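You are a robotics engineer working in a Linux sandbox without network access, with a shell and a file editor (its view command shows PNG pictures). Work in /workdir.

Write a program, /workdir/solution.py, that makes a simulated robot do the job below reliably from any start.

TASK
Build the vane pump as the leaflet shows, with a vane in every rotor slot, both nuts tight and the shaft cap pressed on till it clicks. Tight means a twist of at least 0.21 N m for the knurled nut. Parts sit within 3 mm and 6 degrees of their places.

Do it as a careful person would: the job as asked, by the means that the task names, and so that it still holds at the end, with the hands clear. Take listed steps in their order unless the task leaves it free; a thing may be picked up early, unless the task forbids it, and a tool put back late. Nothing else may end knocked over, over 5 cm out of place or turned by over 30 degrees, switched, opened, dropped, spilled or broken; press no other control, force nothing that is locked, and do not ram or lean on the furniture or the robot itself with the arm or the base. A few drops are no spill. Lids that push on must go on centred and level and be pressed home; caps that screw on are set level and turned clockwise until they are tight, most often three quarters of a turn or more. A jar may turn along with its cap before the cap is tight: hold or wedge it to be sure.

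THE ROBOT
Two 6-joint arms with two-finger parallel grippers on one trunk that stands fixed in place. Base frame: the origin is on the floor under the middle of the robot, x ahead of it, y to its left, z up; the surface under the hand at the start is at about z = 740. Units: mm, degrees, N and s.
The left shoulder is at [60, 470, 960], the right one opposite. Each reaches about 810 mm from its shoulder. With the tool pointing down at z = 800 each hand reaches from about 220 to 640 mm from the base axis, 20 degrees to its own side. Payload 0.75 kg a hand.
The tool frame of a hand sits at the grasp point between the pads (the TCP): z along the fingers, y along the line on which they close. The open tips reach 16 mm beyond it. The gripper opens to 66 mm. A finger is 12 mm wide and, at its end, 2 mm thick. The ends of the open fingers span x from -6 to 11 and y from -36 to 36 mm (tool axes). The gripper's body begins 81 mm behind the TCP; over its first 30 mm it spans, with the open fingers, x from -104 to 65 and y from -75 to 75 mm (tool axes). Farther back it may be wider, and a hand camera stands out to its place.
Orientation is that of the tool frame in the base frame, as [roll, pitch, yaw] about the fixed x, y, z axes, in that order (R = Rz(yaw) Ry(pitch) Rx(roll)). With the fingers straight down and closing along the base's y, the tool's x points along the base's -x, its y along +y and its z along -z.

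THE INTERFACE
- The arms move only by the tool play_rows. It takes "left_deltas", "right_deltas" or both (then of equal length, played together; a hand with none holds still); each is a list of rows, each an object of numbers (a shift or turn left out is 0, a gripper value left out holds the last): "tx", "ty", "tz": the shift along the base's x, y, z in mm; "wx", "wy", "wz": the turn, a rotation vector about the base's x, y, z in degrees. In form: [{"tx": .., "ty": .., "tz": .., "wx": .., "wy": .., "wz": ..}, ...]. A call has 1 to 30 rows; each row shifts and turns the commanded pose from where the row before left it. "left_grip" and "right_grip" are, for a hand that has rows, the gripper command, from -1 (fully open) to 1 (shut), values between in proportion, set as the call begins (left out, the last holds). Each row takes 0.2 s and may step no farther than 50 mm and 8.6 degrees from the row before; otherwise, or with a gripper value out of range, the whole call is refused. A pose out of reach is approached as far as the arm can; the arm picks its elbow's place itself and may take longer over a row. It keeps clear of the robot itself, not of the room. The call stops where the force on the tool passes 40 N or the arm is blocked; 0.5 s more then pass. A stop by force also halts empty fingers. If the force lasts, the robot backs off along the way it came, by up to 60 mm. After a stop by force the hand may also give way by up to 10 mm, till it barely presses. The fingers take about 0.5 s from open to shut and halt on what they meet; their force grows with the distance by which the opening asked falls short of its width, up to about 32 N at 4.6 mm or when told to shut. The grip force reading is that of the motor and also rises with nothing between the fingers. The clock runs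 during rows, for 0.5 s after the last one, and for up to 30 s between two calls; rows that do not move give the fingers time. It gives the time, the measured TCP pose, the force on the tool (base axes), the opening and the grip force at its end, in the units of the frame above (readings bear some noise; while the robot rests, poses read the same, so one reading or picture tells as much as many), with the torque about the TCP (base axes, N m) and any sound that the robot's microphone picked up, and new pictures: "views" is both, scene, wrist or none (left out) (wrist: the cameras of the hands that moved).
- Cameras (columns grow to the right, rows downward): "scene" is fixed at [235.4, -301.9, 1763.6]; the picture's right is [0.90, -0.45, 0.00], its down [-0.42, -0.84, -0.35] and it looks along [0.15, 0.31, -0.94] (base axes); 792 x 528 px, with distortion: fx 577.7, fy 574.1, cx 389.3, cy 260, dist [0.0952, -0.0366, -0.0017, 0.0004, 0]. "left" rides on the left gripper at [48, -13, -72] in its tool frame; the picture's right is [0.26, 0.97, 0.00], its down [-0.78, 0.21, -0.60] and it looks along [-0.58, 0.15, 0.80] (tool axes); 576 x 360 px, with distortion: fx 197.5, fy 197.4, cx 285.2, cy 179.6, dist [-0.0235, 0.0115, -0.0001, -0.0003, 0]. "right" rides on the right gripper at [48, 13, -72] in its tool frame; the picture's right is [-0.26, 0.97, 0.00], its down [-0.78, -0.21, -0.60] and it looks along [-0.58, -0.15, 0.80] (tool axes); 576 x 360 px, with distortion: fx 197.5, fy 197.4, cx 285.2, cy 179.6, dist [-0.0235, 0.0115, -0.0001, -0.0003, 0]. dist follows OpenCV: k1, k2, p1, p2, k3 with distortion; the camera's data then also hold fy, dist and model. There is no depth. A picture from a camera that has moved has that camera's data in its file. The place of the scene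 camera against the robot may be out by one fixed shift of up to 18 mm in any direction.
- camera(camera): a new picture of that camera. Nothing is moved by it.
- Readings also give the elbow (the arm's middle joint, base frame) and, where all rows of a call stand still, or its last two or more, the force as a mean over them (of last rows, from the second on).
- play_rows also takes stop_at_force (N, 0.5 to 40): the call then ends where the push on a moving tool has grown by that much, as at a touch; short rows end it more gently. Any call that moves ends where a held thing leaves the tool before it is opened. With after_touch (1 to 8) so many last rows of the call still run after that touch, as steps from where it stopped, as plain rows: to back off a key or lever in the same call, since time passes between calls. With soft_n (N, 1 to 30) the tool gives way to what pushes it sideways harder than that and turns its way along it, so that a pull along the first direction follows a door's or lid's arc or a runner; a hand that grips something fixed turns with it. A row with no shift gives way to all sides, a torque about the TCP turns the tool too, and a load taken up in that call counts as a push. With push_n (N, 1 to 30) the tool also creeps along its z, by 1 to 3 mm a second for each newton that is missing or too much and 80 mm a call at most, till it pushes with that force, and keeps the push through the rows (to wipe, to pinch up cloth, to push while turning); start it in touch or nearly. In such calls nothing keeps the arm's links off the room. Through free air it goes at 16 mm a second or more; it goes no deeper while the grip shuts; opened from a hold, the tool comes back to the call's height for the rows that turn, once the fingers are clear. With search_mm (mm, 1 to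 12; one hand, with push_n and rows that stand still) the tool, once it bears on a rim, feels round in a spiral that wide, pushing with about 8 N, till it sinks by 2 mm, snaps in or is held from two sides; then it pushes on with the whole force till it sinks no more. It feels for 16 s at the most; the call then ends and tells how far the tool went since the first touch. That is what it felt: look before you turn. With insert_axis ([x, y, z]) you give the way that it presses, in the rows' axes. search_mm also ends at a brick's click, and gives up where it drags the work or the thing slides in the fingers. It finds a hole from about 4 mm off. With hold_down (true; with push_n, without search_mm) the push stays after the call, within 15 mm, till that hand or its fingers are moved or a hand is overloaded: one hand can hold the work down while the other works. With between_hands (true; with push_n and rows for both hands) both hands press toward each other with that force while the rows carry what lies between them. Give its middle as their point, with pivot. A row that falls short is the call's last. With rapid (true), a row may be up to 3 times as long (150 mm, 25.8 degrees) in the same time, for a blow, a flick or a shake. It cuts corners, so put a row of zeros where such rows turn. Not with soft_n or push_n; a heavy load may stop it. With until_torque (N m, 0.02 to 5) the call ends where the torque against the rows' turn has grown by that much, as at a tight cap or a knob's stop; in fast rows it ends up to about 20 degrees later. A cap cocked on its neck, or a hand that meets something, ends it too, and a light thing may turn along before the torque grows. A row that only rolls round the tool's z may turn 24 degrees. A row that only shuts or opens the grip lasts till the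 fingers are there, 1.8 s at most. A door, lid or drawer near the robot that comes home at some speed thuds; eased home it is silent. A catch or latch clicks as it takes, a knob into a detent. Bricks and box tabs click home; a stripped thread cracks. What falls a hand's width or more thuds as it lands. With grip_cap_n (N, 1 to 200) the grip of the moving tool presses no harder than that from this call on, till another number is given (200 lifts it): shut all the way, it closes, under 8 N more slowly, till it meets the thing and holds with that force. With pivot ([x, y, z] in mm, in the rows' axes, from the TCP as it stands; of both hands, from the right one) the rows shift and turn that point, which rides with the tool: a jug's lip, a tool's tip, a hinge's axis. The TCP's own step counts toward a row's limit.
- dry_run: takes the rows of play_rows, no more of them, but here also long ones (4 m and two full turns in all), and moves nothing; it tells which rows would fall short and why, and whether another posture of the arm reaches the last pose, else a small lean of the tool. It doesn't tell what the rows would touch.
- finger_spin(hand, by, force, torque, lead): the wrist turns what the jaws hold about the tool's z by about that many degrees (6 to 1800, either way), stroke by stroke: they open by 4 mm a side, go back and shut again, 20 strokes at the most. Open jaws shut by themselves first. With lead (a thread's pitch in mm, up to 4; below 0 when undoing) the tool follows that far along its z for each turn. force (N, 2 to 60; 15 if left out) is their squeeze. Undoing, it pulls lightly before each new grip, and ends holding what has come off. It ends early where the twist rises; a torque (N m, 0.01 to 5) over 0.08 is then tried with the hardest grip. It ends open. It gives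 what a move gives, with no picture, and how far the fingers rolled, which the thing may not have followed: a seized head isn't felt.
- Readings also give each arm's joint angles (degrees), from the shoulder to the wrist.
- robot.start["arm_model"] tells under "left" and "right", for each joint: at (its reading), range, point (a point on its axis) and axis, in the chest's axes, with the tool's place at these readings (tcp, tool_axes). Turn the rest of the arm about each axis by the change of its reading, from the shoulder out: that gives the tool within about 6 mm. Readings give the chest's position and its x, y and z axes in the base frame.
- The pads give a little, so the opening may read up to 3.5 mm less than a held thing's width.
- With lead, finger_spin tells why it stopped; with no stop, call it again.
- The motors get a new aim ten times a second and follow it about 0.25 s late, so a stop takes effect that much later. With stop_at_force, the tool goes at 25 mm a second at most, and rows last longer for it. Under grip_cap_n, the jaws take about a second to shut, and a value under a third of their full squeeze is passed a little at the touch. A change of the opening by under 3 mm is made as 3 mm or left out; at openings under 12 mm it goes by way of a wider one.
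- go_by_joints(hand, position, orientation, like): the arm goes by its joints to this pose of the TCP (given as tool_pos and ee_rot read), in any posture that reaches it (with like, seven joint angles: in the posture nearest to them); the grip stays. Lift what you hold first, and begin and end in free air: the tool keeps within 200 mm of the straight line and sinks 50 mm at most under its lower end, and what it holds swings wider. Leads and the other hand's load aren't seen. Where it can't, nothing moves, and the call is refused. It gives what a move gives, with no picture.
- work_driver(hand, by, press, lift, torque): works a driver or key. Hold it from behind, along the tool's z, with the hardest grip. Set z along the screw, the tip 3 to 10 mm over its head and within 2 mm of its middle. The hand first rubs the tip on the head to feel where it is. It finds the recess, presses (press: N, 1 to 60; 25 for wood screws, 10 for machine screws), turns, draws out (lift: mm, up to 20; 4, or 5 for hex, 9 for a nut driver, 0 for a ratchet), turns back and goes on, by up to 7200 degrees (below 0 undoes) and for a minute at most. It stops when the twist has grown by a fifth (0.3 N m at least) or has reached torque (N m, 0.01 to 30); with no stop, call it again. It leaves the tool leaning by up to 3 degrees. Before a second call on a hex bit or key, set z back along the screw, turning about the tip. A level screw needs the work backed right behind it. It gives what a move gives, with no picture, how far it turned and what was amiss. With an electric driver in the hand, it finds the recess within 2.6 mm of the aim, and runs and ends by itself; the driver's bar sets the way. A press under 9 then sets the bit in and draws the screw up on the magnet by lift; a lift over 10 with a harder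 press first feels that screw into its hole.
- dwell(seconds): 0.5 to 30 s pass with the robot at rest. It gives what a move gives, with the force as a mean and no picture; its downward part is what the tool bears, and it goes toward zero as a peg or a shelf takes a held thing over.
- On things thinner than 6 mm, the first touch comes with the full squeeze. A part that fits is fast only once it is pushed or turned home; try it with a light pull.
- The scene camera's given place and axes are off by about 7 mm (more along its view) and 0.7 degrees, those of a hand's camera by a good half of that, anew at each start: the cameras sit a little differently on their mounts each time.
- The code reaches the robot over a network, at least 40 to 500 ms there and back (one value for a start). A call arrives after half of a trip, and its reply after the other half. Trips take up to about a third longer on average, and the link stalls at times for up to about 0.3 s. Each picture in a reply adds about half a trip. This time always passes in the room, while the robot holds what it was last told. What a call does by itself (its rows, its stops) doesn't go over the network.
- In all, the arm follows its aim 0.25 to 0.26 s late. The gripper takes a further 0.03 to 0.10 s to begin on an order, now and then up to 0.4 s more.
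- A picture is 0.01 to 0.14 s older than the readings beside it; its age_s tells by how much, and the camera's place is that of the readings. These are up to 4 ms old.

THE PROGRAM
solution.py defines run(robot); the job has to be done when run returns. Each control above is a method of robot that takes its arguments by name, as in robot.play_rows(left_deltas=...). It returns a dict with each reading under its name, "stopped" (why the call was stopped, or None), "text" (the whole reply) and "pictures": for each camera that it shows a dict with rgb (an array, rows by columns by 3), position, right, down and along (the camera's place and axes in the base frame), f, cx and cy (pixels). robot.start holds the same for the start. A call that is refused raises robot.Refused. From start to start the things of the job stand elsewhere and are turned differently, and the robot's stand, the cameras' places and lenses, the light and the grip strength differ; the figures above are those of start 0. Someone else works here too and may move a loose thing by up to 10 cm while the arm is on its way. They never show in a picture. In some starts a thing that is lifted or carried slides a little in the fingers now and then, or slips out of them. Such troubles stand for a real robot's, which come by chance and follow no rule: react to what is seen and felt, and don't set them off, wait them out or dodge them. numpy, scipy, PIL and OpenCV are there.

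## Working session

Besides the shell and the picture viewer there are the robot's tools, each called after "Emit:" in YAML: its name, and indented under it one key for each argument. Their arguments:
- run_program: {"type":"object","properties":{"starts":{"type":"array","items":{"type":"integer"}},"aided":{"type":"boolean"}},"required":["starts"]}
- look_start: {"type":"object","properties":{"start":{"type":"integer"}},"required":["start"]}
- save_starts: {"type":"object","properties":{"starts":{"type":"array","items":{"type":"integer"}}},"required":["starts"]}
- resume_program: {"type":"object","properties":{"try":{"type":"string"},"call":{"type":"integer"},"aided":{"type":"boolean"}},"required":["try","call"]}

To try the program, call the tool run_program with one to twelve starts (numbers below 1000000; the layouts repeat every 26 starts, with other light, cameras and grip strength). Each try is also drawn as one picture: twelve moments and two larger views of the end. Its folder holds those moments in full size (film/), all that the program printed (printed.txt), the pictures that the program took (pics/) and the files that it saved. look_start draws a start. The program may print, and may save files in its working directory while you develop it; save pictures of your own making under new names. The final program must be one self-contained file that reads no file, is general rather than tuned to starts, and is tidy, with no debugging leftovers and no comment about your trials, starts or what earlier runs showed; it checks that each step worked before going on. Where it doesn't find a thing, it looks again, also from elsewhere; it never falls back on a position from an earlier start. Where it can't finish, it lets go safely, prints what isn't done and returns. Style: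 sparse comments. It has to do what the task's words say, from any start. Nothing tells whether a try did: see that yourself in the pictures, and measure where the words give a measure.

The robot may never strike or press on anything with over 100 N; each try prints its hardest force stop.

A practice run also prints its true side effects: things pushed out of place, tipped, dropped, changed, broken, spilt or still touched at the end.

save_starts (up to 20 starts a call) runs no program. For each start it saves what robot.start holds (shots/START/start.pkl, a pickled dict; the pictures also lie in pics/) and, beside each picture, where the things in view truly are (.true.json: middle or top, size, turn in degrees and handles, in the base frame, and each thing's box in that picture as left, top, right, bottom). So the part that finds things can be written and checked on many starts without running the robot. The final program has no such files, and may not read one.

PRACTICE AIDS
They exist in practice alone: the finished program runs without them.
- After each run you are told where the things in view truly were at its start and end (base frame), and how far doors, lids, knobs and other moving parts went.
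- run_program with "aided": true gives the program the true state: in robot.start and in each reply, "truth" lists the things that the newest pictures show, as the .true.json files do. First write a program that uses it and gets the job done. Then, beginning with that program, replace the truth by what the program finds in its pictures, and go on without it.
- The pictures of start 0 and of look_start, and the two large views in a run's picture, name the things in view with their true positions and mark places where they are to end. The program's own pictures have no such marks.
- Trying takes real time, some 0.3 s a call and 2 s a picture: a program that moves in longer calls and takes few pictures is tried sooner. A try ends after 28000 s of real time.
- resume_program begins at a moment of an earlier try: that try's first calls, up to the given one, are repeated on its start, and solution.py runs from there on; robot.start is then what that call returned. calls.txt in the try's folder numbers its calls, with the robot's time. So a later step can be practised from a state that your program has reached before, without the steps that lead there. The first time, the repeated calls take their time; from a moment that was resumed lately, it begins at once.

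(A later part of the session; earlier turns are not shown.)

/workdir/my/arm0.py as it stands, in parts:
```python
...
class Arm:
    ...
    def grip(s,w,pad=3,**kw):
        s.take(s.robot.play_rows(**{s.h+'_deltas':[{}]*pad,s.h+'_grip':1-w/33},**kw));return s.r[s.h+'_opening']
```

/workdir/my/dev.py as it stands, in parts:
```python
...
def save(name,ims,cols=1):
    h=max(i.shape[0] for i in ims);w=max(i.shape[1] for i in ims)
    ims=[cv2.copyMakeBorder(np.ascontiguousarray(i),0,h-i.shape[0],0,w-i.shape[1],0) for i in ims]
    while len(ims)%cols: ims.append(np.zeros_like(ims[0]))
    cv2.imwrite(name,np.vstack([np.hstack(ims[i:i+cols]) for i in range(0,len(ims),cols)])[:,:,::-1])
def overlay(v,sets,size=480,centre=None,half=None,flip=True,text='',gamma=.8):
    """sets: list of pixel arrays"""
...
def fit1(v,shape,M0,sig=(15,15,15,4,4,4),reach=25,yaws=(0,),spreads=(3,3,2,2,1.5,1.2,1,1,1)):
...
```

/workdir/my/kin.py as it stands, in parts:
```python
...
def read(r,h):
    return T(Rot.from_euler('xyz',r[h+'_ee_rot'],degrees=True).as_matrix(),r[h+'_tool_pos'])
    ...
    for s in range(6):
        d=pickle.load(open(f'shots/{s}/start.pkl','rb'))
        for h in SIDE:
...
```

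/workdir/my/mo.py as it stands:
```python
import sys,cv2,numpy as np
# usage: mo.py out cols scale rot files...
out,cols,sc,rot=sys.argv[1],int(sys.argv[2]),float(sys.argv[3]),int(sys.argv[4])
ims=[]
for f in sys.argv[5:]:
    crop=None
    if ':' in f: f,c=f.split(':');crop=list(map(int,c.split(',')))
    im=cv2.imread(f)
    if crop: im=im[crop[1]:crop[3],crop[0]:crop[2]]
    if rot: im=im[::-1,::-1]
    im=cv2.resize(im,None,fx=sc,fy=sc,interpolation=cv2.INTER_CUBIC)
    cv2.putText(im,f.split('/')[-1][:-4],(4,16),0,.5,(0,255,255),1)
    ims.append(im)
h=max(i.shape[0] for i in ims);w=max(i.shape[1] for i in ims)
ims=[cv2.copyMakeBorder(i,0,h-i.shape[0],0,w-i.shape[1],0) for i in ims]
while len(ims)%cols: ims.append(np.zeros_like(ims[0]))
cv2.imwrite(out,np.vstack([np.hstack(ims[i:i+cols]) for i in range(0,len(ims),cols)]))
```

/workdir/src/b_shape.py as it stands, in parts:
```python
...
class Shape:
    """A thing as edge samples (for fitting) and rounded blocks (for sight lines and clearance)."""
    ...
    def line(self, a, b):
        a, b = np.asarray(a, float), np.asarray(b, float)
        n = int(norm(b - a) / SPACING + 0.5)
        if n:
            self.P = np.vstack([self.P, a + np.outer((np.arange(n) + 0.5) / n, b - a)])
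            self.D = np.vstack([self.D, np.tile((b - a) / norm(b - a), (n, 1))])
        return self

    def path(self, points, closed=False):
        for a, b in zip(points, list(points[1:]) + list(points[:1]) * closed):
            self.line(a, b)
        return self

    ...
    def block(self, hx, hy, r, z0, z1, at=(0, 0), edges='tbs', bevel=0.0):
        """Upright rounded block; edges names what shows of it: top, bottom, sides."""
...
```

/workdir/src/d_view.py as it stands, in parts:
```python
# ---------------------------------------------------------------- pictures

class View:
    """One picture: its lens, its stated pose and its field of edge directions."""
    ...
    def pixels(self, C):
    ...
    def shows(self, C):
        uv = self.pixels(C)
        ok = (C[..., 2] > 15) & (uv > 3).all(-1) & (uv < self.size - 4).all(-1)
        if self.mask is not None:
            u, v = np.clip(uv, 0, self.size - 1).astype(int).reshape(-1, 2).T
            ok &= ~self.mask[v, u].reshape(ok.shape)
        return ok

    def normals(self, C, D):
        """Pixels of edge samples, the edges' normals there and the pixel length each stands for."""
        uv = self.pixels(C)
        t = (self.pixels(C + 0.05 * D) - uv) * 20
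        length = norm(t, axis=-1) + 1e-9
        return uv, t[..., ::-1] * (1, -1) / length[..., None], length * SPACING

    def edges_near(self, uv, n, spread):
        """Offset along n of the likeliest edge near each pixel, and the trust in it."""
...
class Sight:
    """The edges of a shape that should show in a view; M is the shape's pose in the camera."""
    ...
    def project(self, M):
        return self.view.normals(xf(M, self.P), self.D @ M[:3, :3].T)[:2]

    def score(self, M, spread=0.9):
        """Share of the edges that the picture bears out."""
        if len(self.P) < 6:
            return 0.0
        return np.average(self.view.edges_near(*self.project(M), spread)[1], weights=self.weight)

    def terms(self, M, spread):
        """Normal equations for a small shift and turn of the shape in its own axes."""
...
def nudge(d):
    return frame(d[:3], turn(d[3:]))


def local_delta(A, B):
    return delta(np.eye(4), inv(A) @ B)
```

View /workdir/my/a.png

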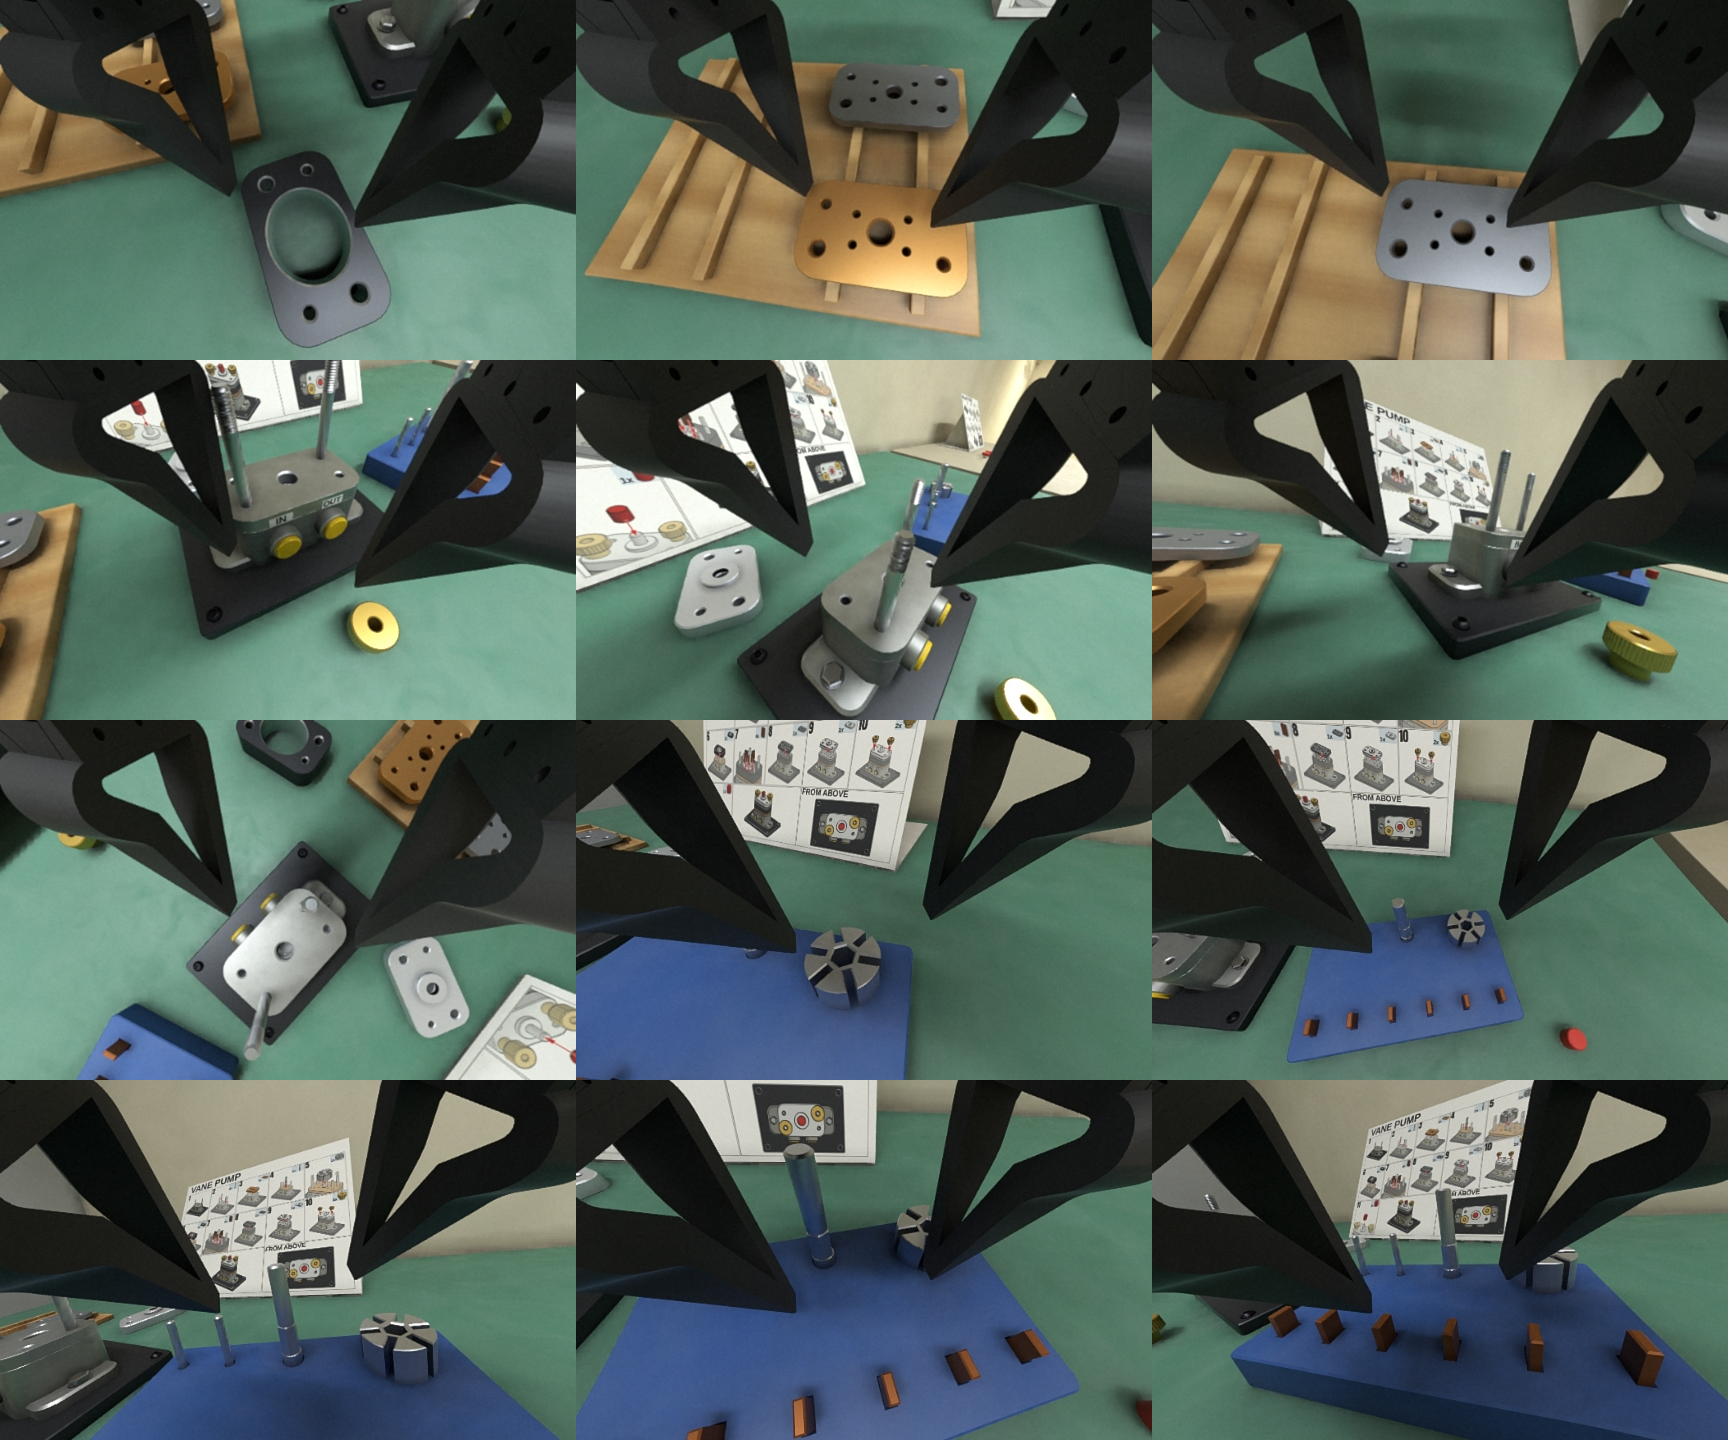

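```bash
cd /workdir; python my/mo.py my/a.png 2 1.6 1 runs/004_start0/pics/0{06,08,11,13,16,18}_left.png
```

```text
(no output)
```

View /workdir/my/a.png

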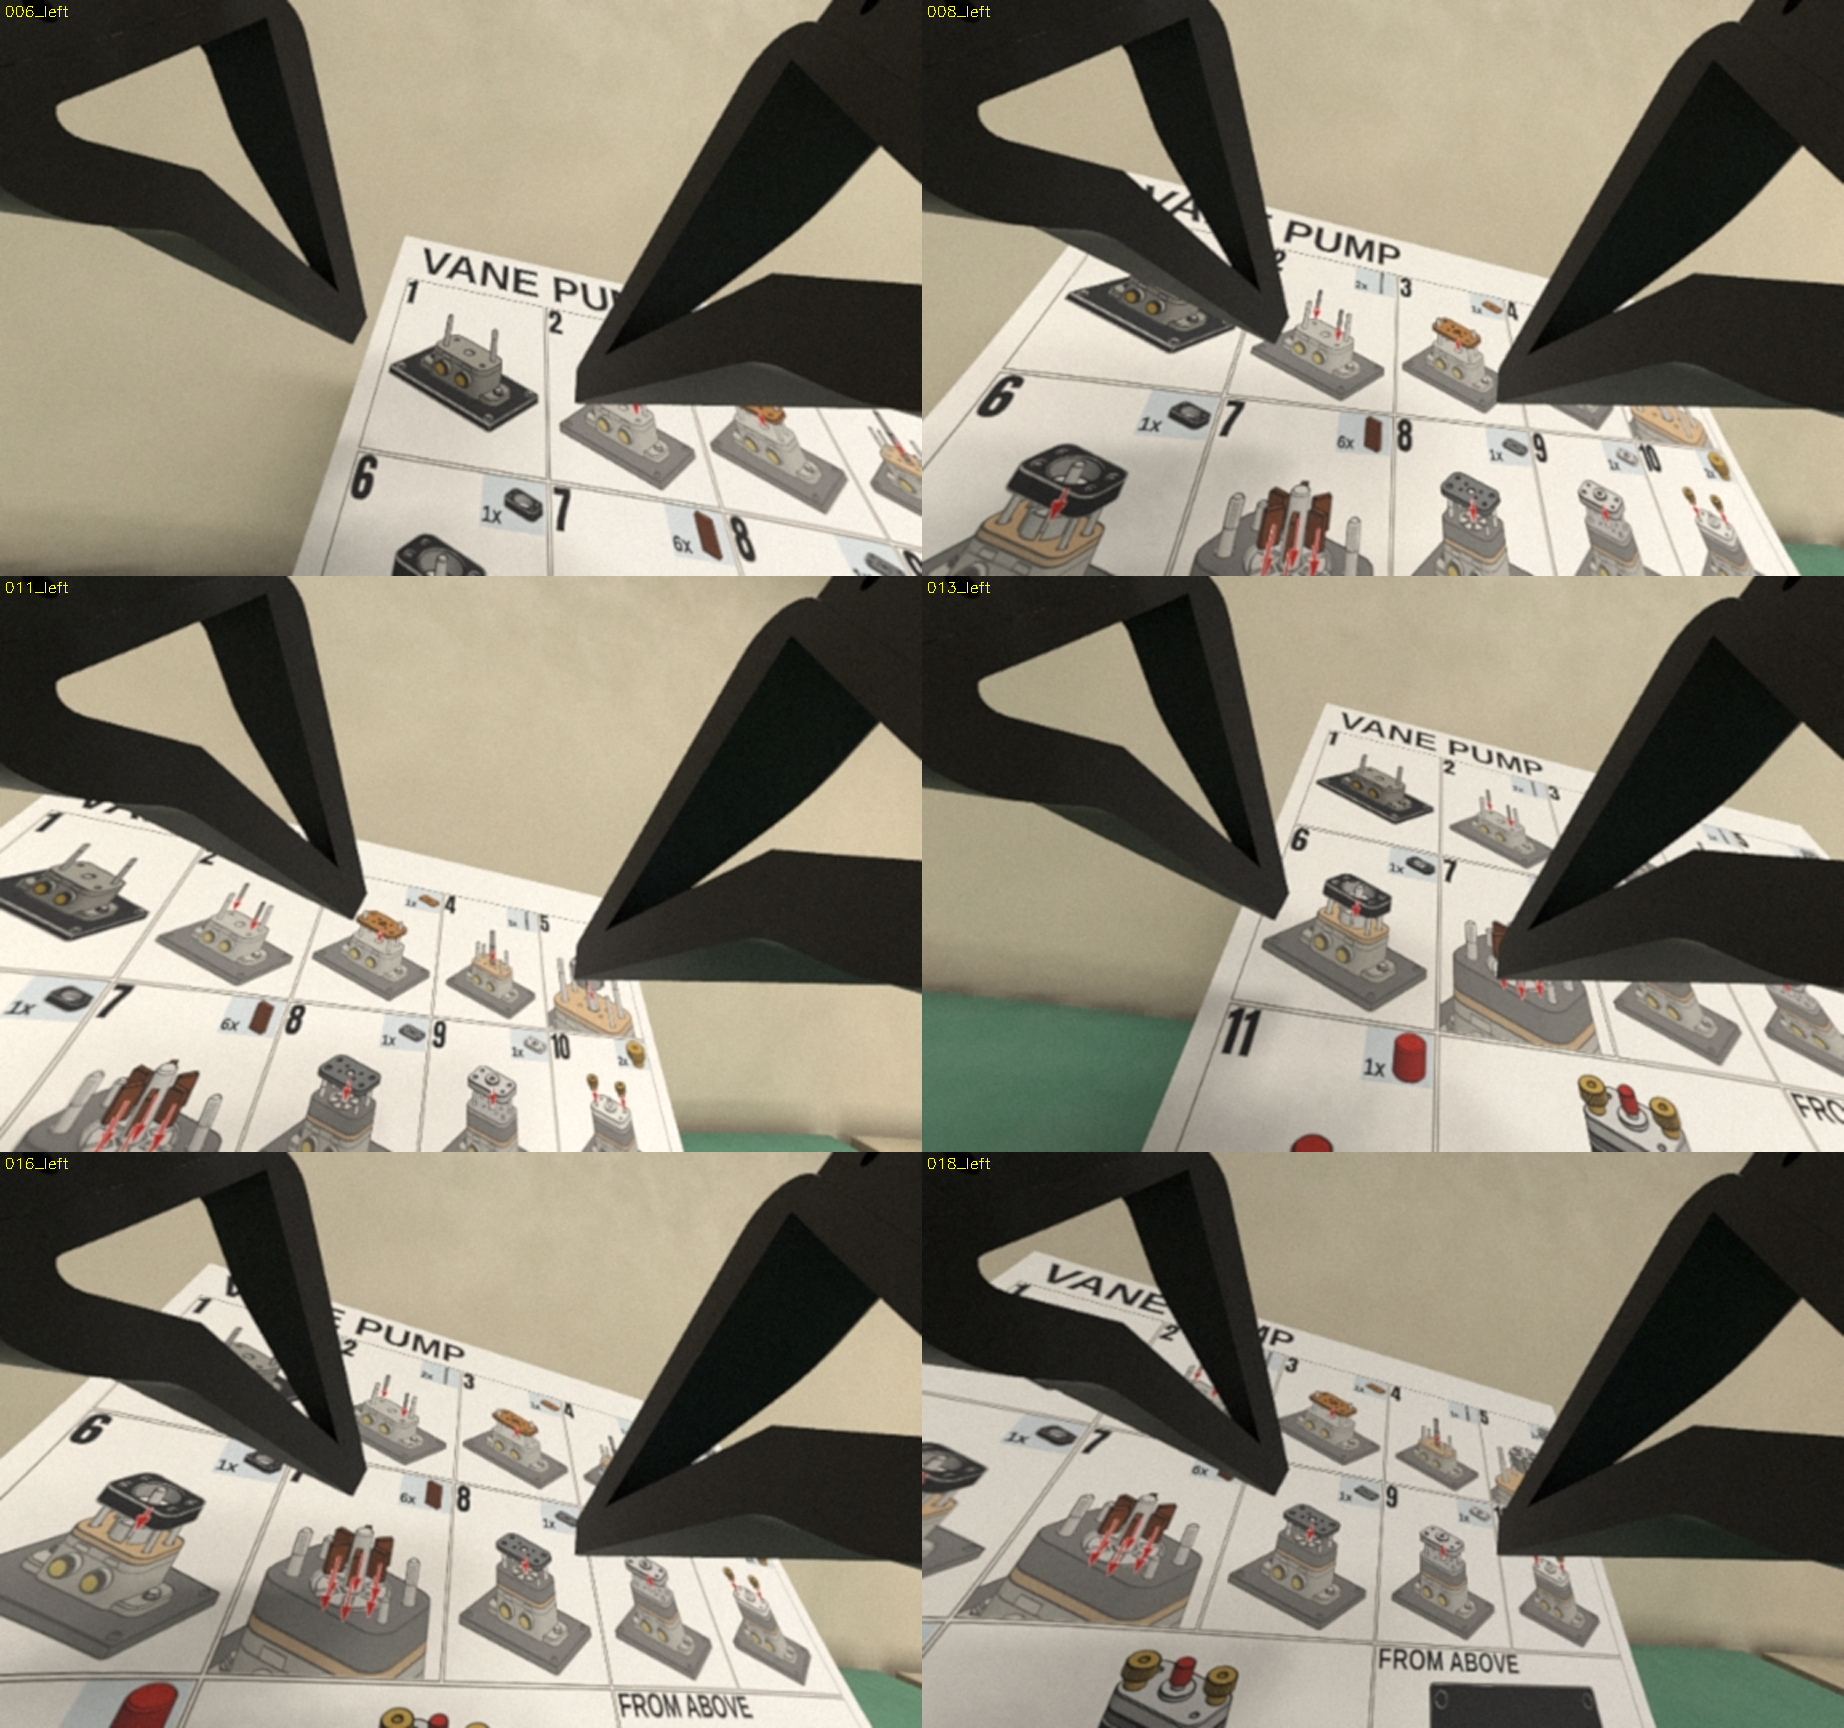

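```bash
cd /workdir; cat >> my/dev.py <<'E'
def refit(v,shape,M,spreads=(2,1.5,1.2,1,1)):
    s=Sight(v,shape,M,most=900)
    for sp in spreads:
        H,g=s.terms(M,sp);M=M@nudge(np.linalg.solve(H+np.eye(6)*.01,g))
    return M
def total(VM,shape,sp=.7):
    t=0;w=0
    for v,M in VM:
        s=Sight(v,shape,M,most=900)
        if len(s.P)>5: t+=s.score(M,sp)*s.weight.sum();w+=s.weight.sum()
    return t/w
def bundle(VM,make,p,steps,iters=3,pose=True):
    for it in range(iters):
        for k,st in steps.items():
            st=st/(1+it*.7);c=p[k];xs=np.arange(-3,4)*st
            sc=[total(VM,make(**{**p,k:c+x})) for x in xs]
            p[k]=round(float(c+xs[int(np.argmax(sc))]),2)
        if pose:
            sh=make(**p);VM[:]=[(v,refit(v,sh,M)) for v,M in VM]
        print(round(total(VM,make(**p)),3),p,flush=True)
    return p
def show(VM,shape,name='my/a.png',cols=4,size=480,**k):
    save(name,[overlay(v,[Sight(v,shape,M,most=900).project(M)[0]],size=size,text='%d %.2f'%(i,Sight(v,shape,M).score(M)),**k) for i,(v,M) in enumerate(VM)],cols)
E
cat > my/t.py <<'E'
exec(open('/workdir/my/dev.py').read())
B=pickle.load(open('my/baseviews.pkl','rb'))
VM=[(View(p),M) for p,M in B]
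def make(sx,sy,sr,sh,bore,dr,hx,hy,r,px,py,pz,pr,band):
    s=Shape().block(hx,hy,r,-band,0,edges='ts').block(hx,hy,r,-44,0,edges='')
    for k in (1,-1):
        s.rod(sr,0,sh,(sx*k,sy*k),bevel=0).arc((-sx*k,sy*k),dr,0)
    s.arc((0,0),bore,0)
    s.block(px,py,pr,-54,pz,edges='t')
    return s
p=dict(sx=35,sy=13,sr=3.5,sh=65,bore=7.8,dr=3.8,hx=48,hy=29,r=14,px=85,py=56,pz=-44,pr=5,band=12)
bundle(VM,make,p,dict(sh=1,sr=.15,bore=.2,dr=.2,px=1.5,py=1.5,pz=1,hx=.2,hy=.2,r=.7,sx=.15,sy=.15),iters=3)
pickle.dump([(b[0],m[1]) for b,m in zip(B,VM)],open('my/baseviews2.pkl','wb'))
show(VM,make(**p))
E
time python my/t.py
```

```text
0.617 {'sx': 35.0, 'sy': 13.0, 'sr': 3.8, 'sh': 62.0, 'bore': 7.2, 'dr': 3.2, 'hx': 48.0, 'hy': 29.0, 'r': 14.7, 'px': 86.5, 'py': 59.0, 'pz': -45.0, 'pr': 5, 'band': 12}
0.634 {'sx': 35.0, 'sy': 13.0, 'sr': 3.8, 'sh': 61.41, 'bore': 6.96, 'dr': 2.85, 'hx': 48.0, 'hy': 29.12, 'r': 15.11, 'px': 86.5, 'py': 59.0, 'pz': -45.59, 'pr': 5, 'band': 12}
0.65 {'sx': 35.0, 'sy': 13.0, 'sr': 3.8, 'sh': 60.99, 'bore': 6.96, 'dr': 2.85, 'hx': 48.0, 'hy': 29.12, 'r': 15.11, 'px': 87.12, 'py': 59.0, 'pz': -46.01, 'pr': 5, 'band': 12}
real	0m12.275s
user	0m7.984s
sys	0m0.238s
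```

View /workdir/my/a.png

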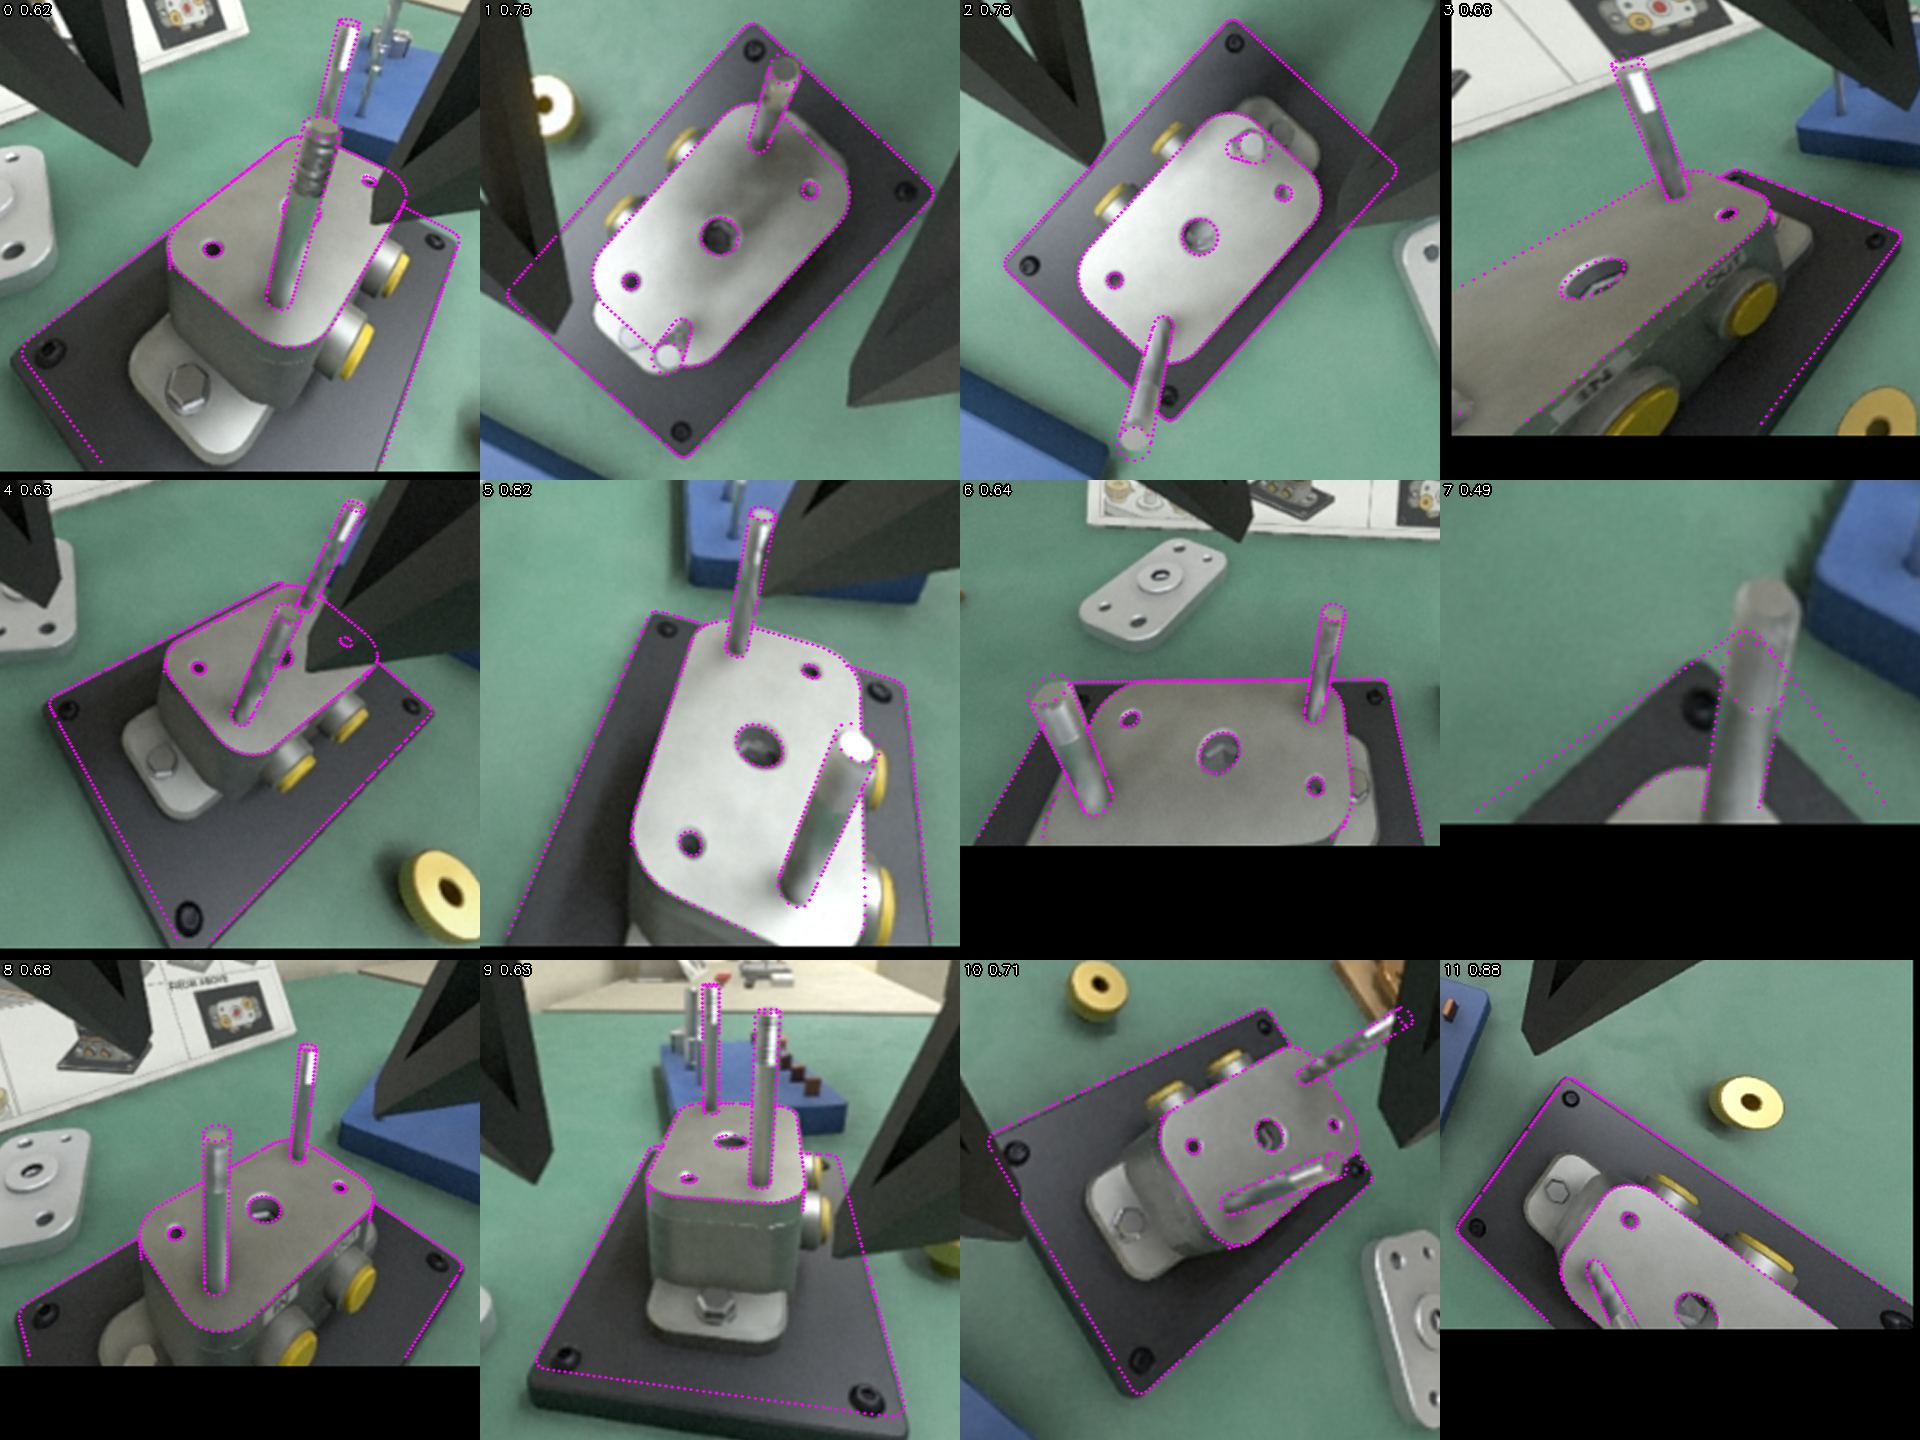

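```bash
cd /workdir; cat > my/t.py <<'E'
exec(open('/workdir/my/dev.py').read())
S=pickle.load(open('runs/009_start11/shots.pkl','rb'))
g=lambda im:(255*(im/255.)**.5).astype(np.uint8)
ims=[cv2.resize(g(S[i][2]['rgb']),None,fx=1.6,fy=1.6,interpolation=cv2.INTER_CUBIC) for i in (0,6,10,14,15,16)]
save('my/a.png',ims,2)
for i in (0,6,10,14,15,16): print(S[i][1],S[i][5],S[i][6][:3,3],S[i][7][:3,3])
E
python my/t.py
```

```text
right 66.1 [ 377.  -648.5  850.3] [375.1 647.9 851.4]
right 17.9 [ 377.2 -649.7  850.3] [376.4 649.2 851.5]
right 0.0 [ 377.3 -649.9  850.4] [376.3 649.7 851.2]
left 65.7 [350.6 -52.6 924.6] [348.7  59.3 898.4]
left 65.7 [376.3 -63.9 926.2] [348.7  59.3 898.4]
left 65.7 [354.6 -57.3 932.2] [348.7  59.3 898.4]
```

View /workdir/my/a.png

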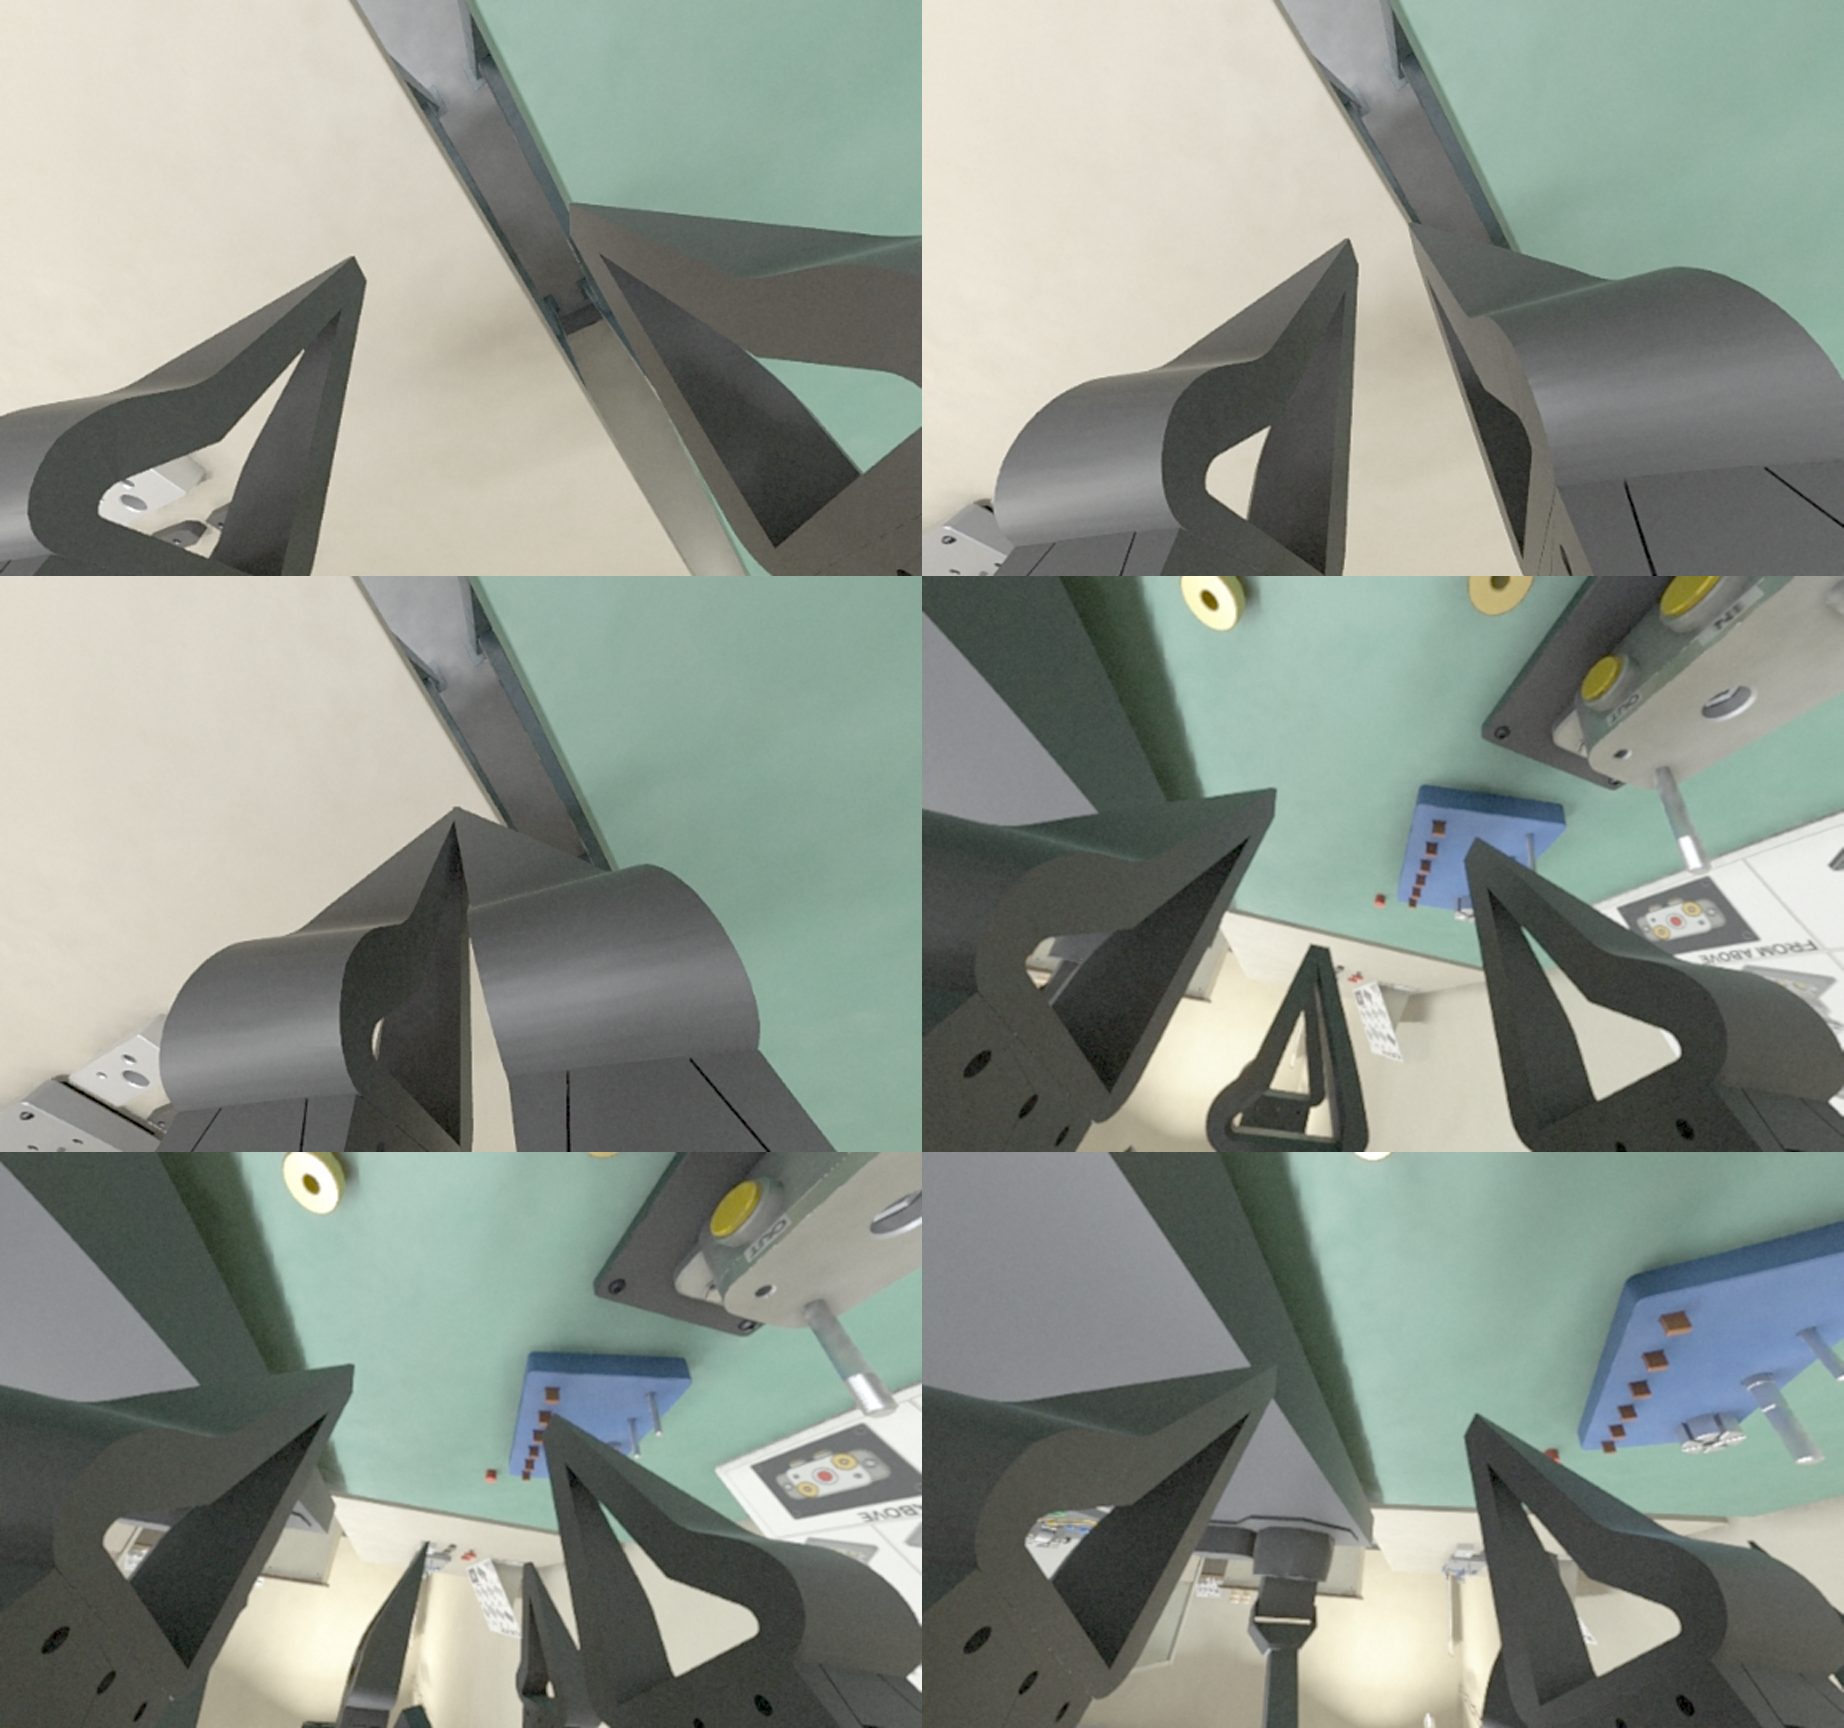

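```bash
cd /workdir; cat > my/fing.py <<'E'
exec(open('/workdir/my/dev.py').read())
sys.path.insert(0,'my');import kin
from scipy.optimize import least_squares
import scipy.sparse as sp
G=[]
def nominal(h,pic,pose): return inv(pose)@View(pic).pose
for s in range(26):
    d=pickle.load(open(f'shots/{s}/start.pkl','rb'))
    for h in ('left','right'):
        v=View(d['pictures'][h]);G.append((h,inv(kin.read(d,h))@v.pose,[(v,d[h+'_opening'])]))
S=pickle.load(open('runs/009_start11/shots.pkl','rb'))
for h in ('left','right'):
    L=[x for x in S[:14] if x[1]==h and x[5]>10]
    G.append((h,inv(L[0][3])@View(L[0][2]).pose,[(View(x[2]),x[5]) for x in L]))
NOM={h:np.mean([g[1] for g in G if g[0]==h],0) for h in ('left','right')}
for h in NOM: print(h,NOM[h].round(4)[:3].tolist(),np.std([g[1][:3,3] for g in G if g[0]==h],0))
# params
p0=np.array([6.2,.8,14.5, 18.4,20, -2.5,0,14.5, -22,6])
def lines(p):
    A=p[0:3];C=np.r_[p[3:5],-40.5];B=p[5:8];D=np.r_[p[8:10],-62]
    return [(A+(C-A)*.04,A+(C-A)*.85),(B+(D-B)*.03,B+(D-B)*.85),(np.r_[A[0]-1,B[1],B[2]],B+[1,0,0])]
def shape(p,w):
    s=Shape()
    for k in (1,-1):
        for a,b in lines(p): s.line((a+[0,w/2,0])*[1,k,1],(b+[0,w/2,0])*[1,k,1])
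    return s
def samples(p,w):
    P=[];D=[]
    for k in (1,-1):
        for (a,b),n in zip(lines(p),(24,30,4)):
            t=(np.arange(n)+.5)/n;P.append((a+np.outer(t,b-a)+[0,w/2,0])*[1,k,1]);D.append(np.tile((b-a)/norm(b-a)*[1,k,1],(n,1)))
    return np.vstack(P),np.vstack(D)
X=np.zeros((len(G),6))
for i,(h,N,vs) in enumerate(G):
    v,w=vs[0];sc,M,s=fit1(v,shape(p0,w),inv(N),sig=(4,4,4,.8,.8,.8),reach=22,spreads=(5,5,4,3,3,2,2,1.5,1.5))
    X[i]=local_delta(N,inv(M))
p=p0.copy()
for it,spread in enumerate((3,2,1.5,1.2,1)):
    obs=[]
    for i,(h,N,vs) in enumerate(G):
        M=inv(N@nudge(X[i]))
        for v,w in vs:
            P,D=samples(p,w);C=xf(M,P);ok=v.shows(C);uv,n,_=v.normals(C,D@M[:3,:3].T);o,t=v.edges_near(uv,n,spread)
            obs.append((i,v,w,uv+n*o[:,None],n,np.sqrt(t*ok)*(1 if len(vs)==1 else 1.5)))
    def res(x):
        p=x[:10];X=x[10:].reshape(-1,6);r=[]
        for i,v,w,uv,n,t in obs:
            r.append(((v.pixels(xf(inv(G[i][1]@nudge(X[i])),samples(p,w)[0]))-uv)*n).sum(1)*t/.5)
        return np.concatenate(r+[(X/[2.5,2.5,2.5,.4,.4,.4]).ravel(),(p-p0)/5])
    A=sp.lil_matrix((len(obs)*116+X.size+10,10+X.size));A[:,:10]=1
    for k,o in enumerate(obs): A[k*116:k*116+116,10+6*o[0]:16+6*o[0]]=1
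    for k in range(X.size): A[len(obs)*116+k,10+k]=1
    r=least_squares(res,np.r_[p,X.ravel()],jac_sparsity=A,loss='soft_l1',max_nfev=12,x_scale='jac')
    p=r.x[:10];X=r.x[10:].reshape(-1,6);print(p,np.median(abs(r.fun))*.5,np.mean([o[5].mean() for o in obs]))
print(X.mean(0),X.std(0),X[-2:],X[22:24])
pickle.dump((p,X,NOM),open('my/fing.pkl','wb'))
ims=[]
for i,k in ((-1,0),(-1,3),(-2,2),(0,0),(5,0),(30,0)):
    v,w=G[i][2][k];ims.append(overlay(v,[v.pixels(xf(inv(G[i][1]@nudge(X[i])),samples(p,w)[0]))],size=600,gamma=.5,flip=False))
save('my/a.png',ims,3)
E
time python my/fing.py
```

```text
left [[0.2559, -0.7758, -0.5768, 48.2205], [0.9667, 0.2054, 0.1527, -12.8322], [-0.0, -0.5966, 0.8025, -72.2168]] [0.25 0.39 0.15]
right [[-0.2562, -0.7756, -0.5768, 48.3196], [0.9666, -0.2057, -0.1527, 12.7938], [-0.0002, -0.5967, 0.8025, -72.3848]] [0.23 0.19 0.15]
[ 19.74  22.36 -44.28  19.52  20.98  -0.02   0.67  17.46 -22.86   5.87] 0.22019381583506192 0.9451207204609023
[ 19.38  22.12 -36.29  19.81  23.2    1.28   0.04  19.74 -25.04   6.62] 0.23659675716077122 0.7600536116942557
[ 16.33  16.13 -10.58  20.02  23.96   1.94  -0.25  18.62 -25.65   7.08] 0.15866918228234683 0.7653617010120006
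[  6.54  -4.44  66.01  19.1   24.58   1.98  -0.4   17.63 -26.2    7.33] 0.17630458743594063 0.6604359730998665
[ 10.07   3.74  35.99  18.98  24.59   2.02  -0.44  17.81 -26.45   7.42] 0.14849002387285226 0.6278453533799169
[ 0.45  0.03  0.14  0.71 -0.56 -0.  ] [3.33 3.84 3.84 1.82 1.58 0.57] [[-0.12 -4.18  2.07  0.54 -0.12  0.27]
 [-2.76  0.06 -2.97  0.56  0.48 -0.17]] [[ 9.18  1.77 -3.64  4.97 -3.11  0.51]
 [-1.8   0.13 -3.06  0.17  0.01  0.18]]
real	0m26.187s
user	0m21.981s
sys	0m0.807s
```

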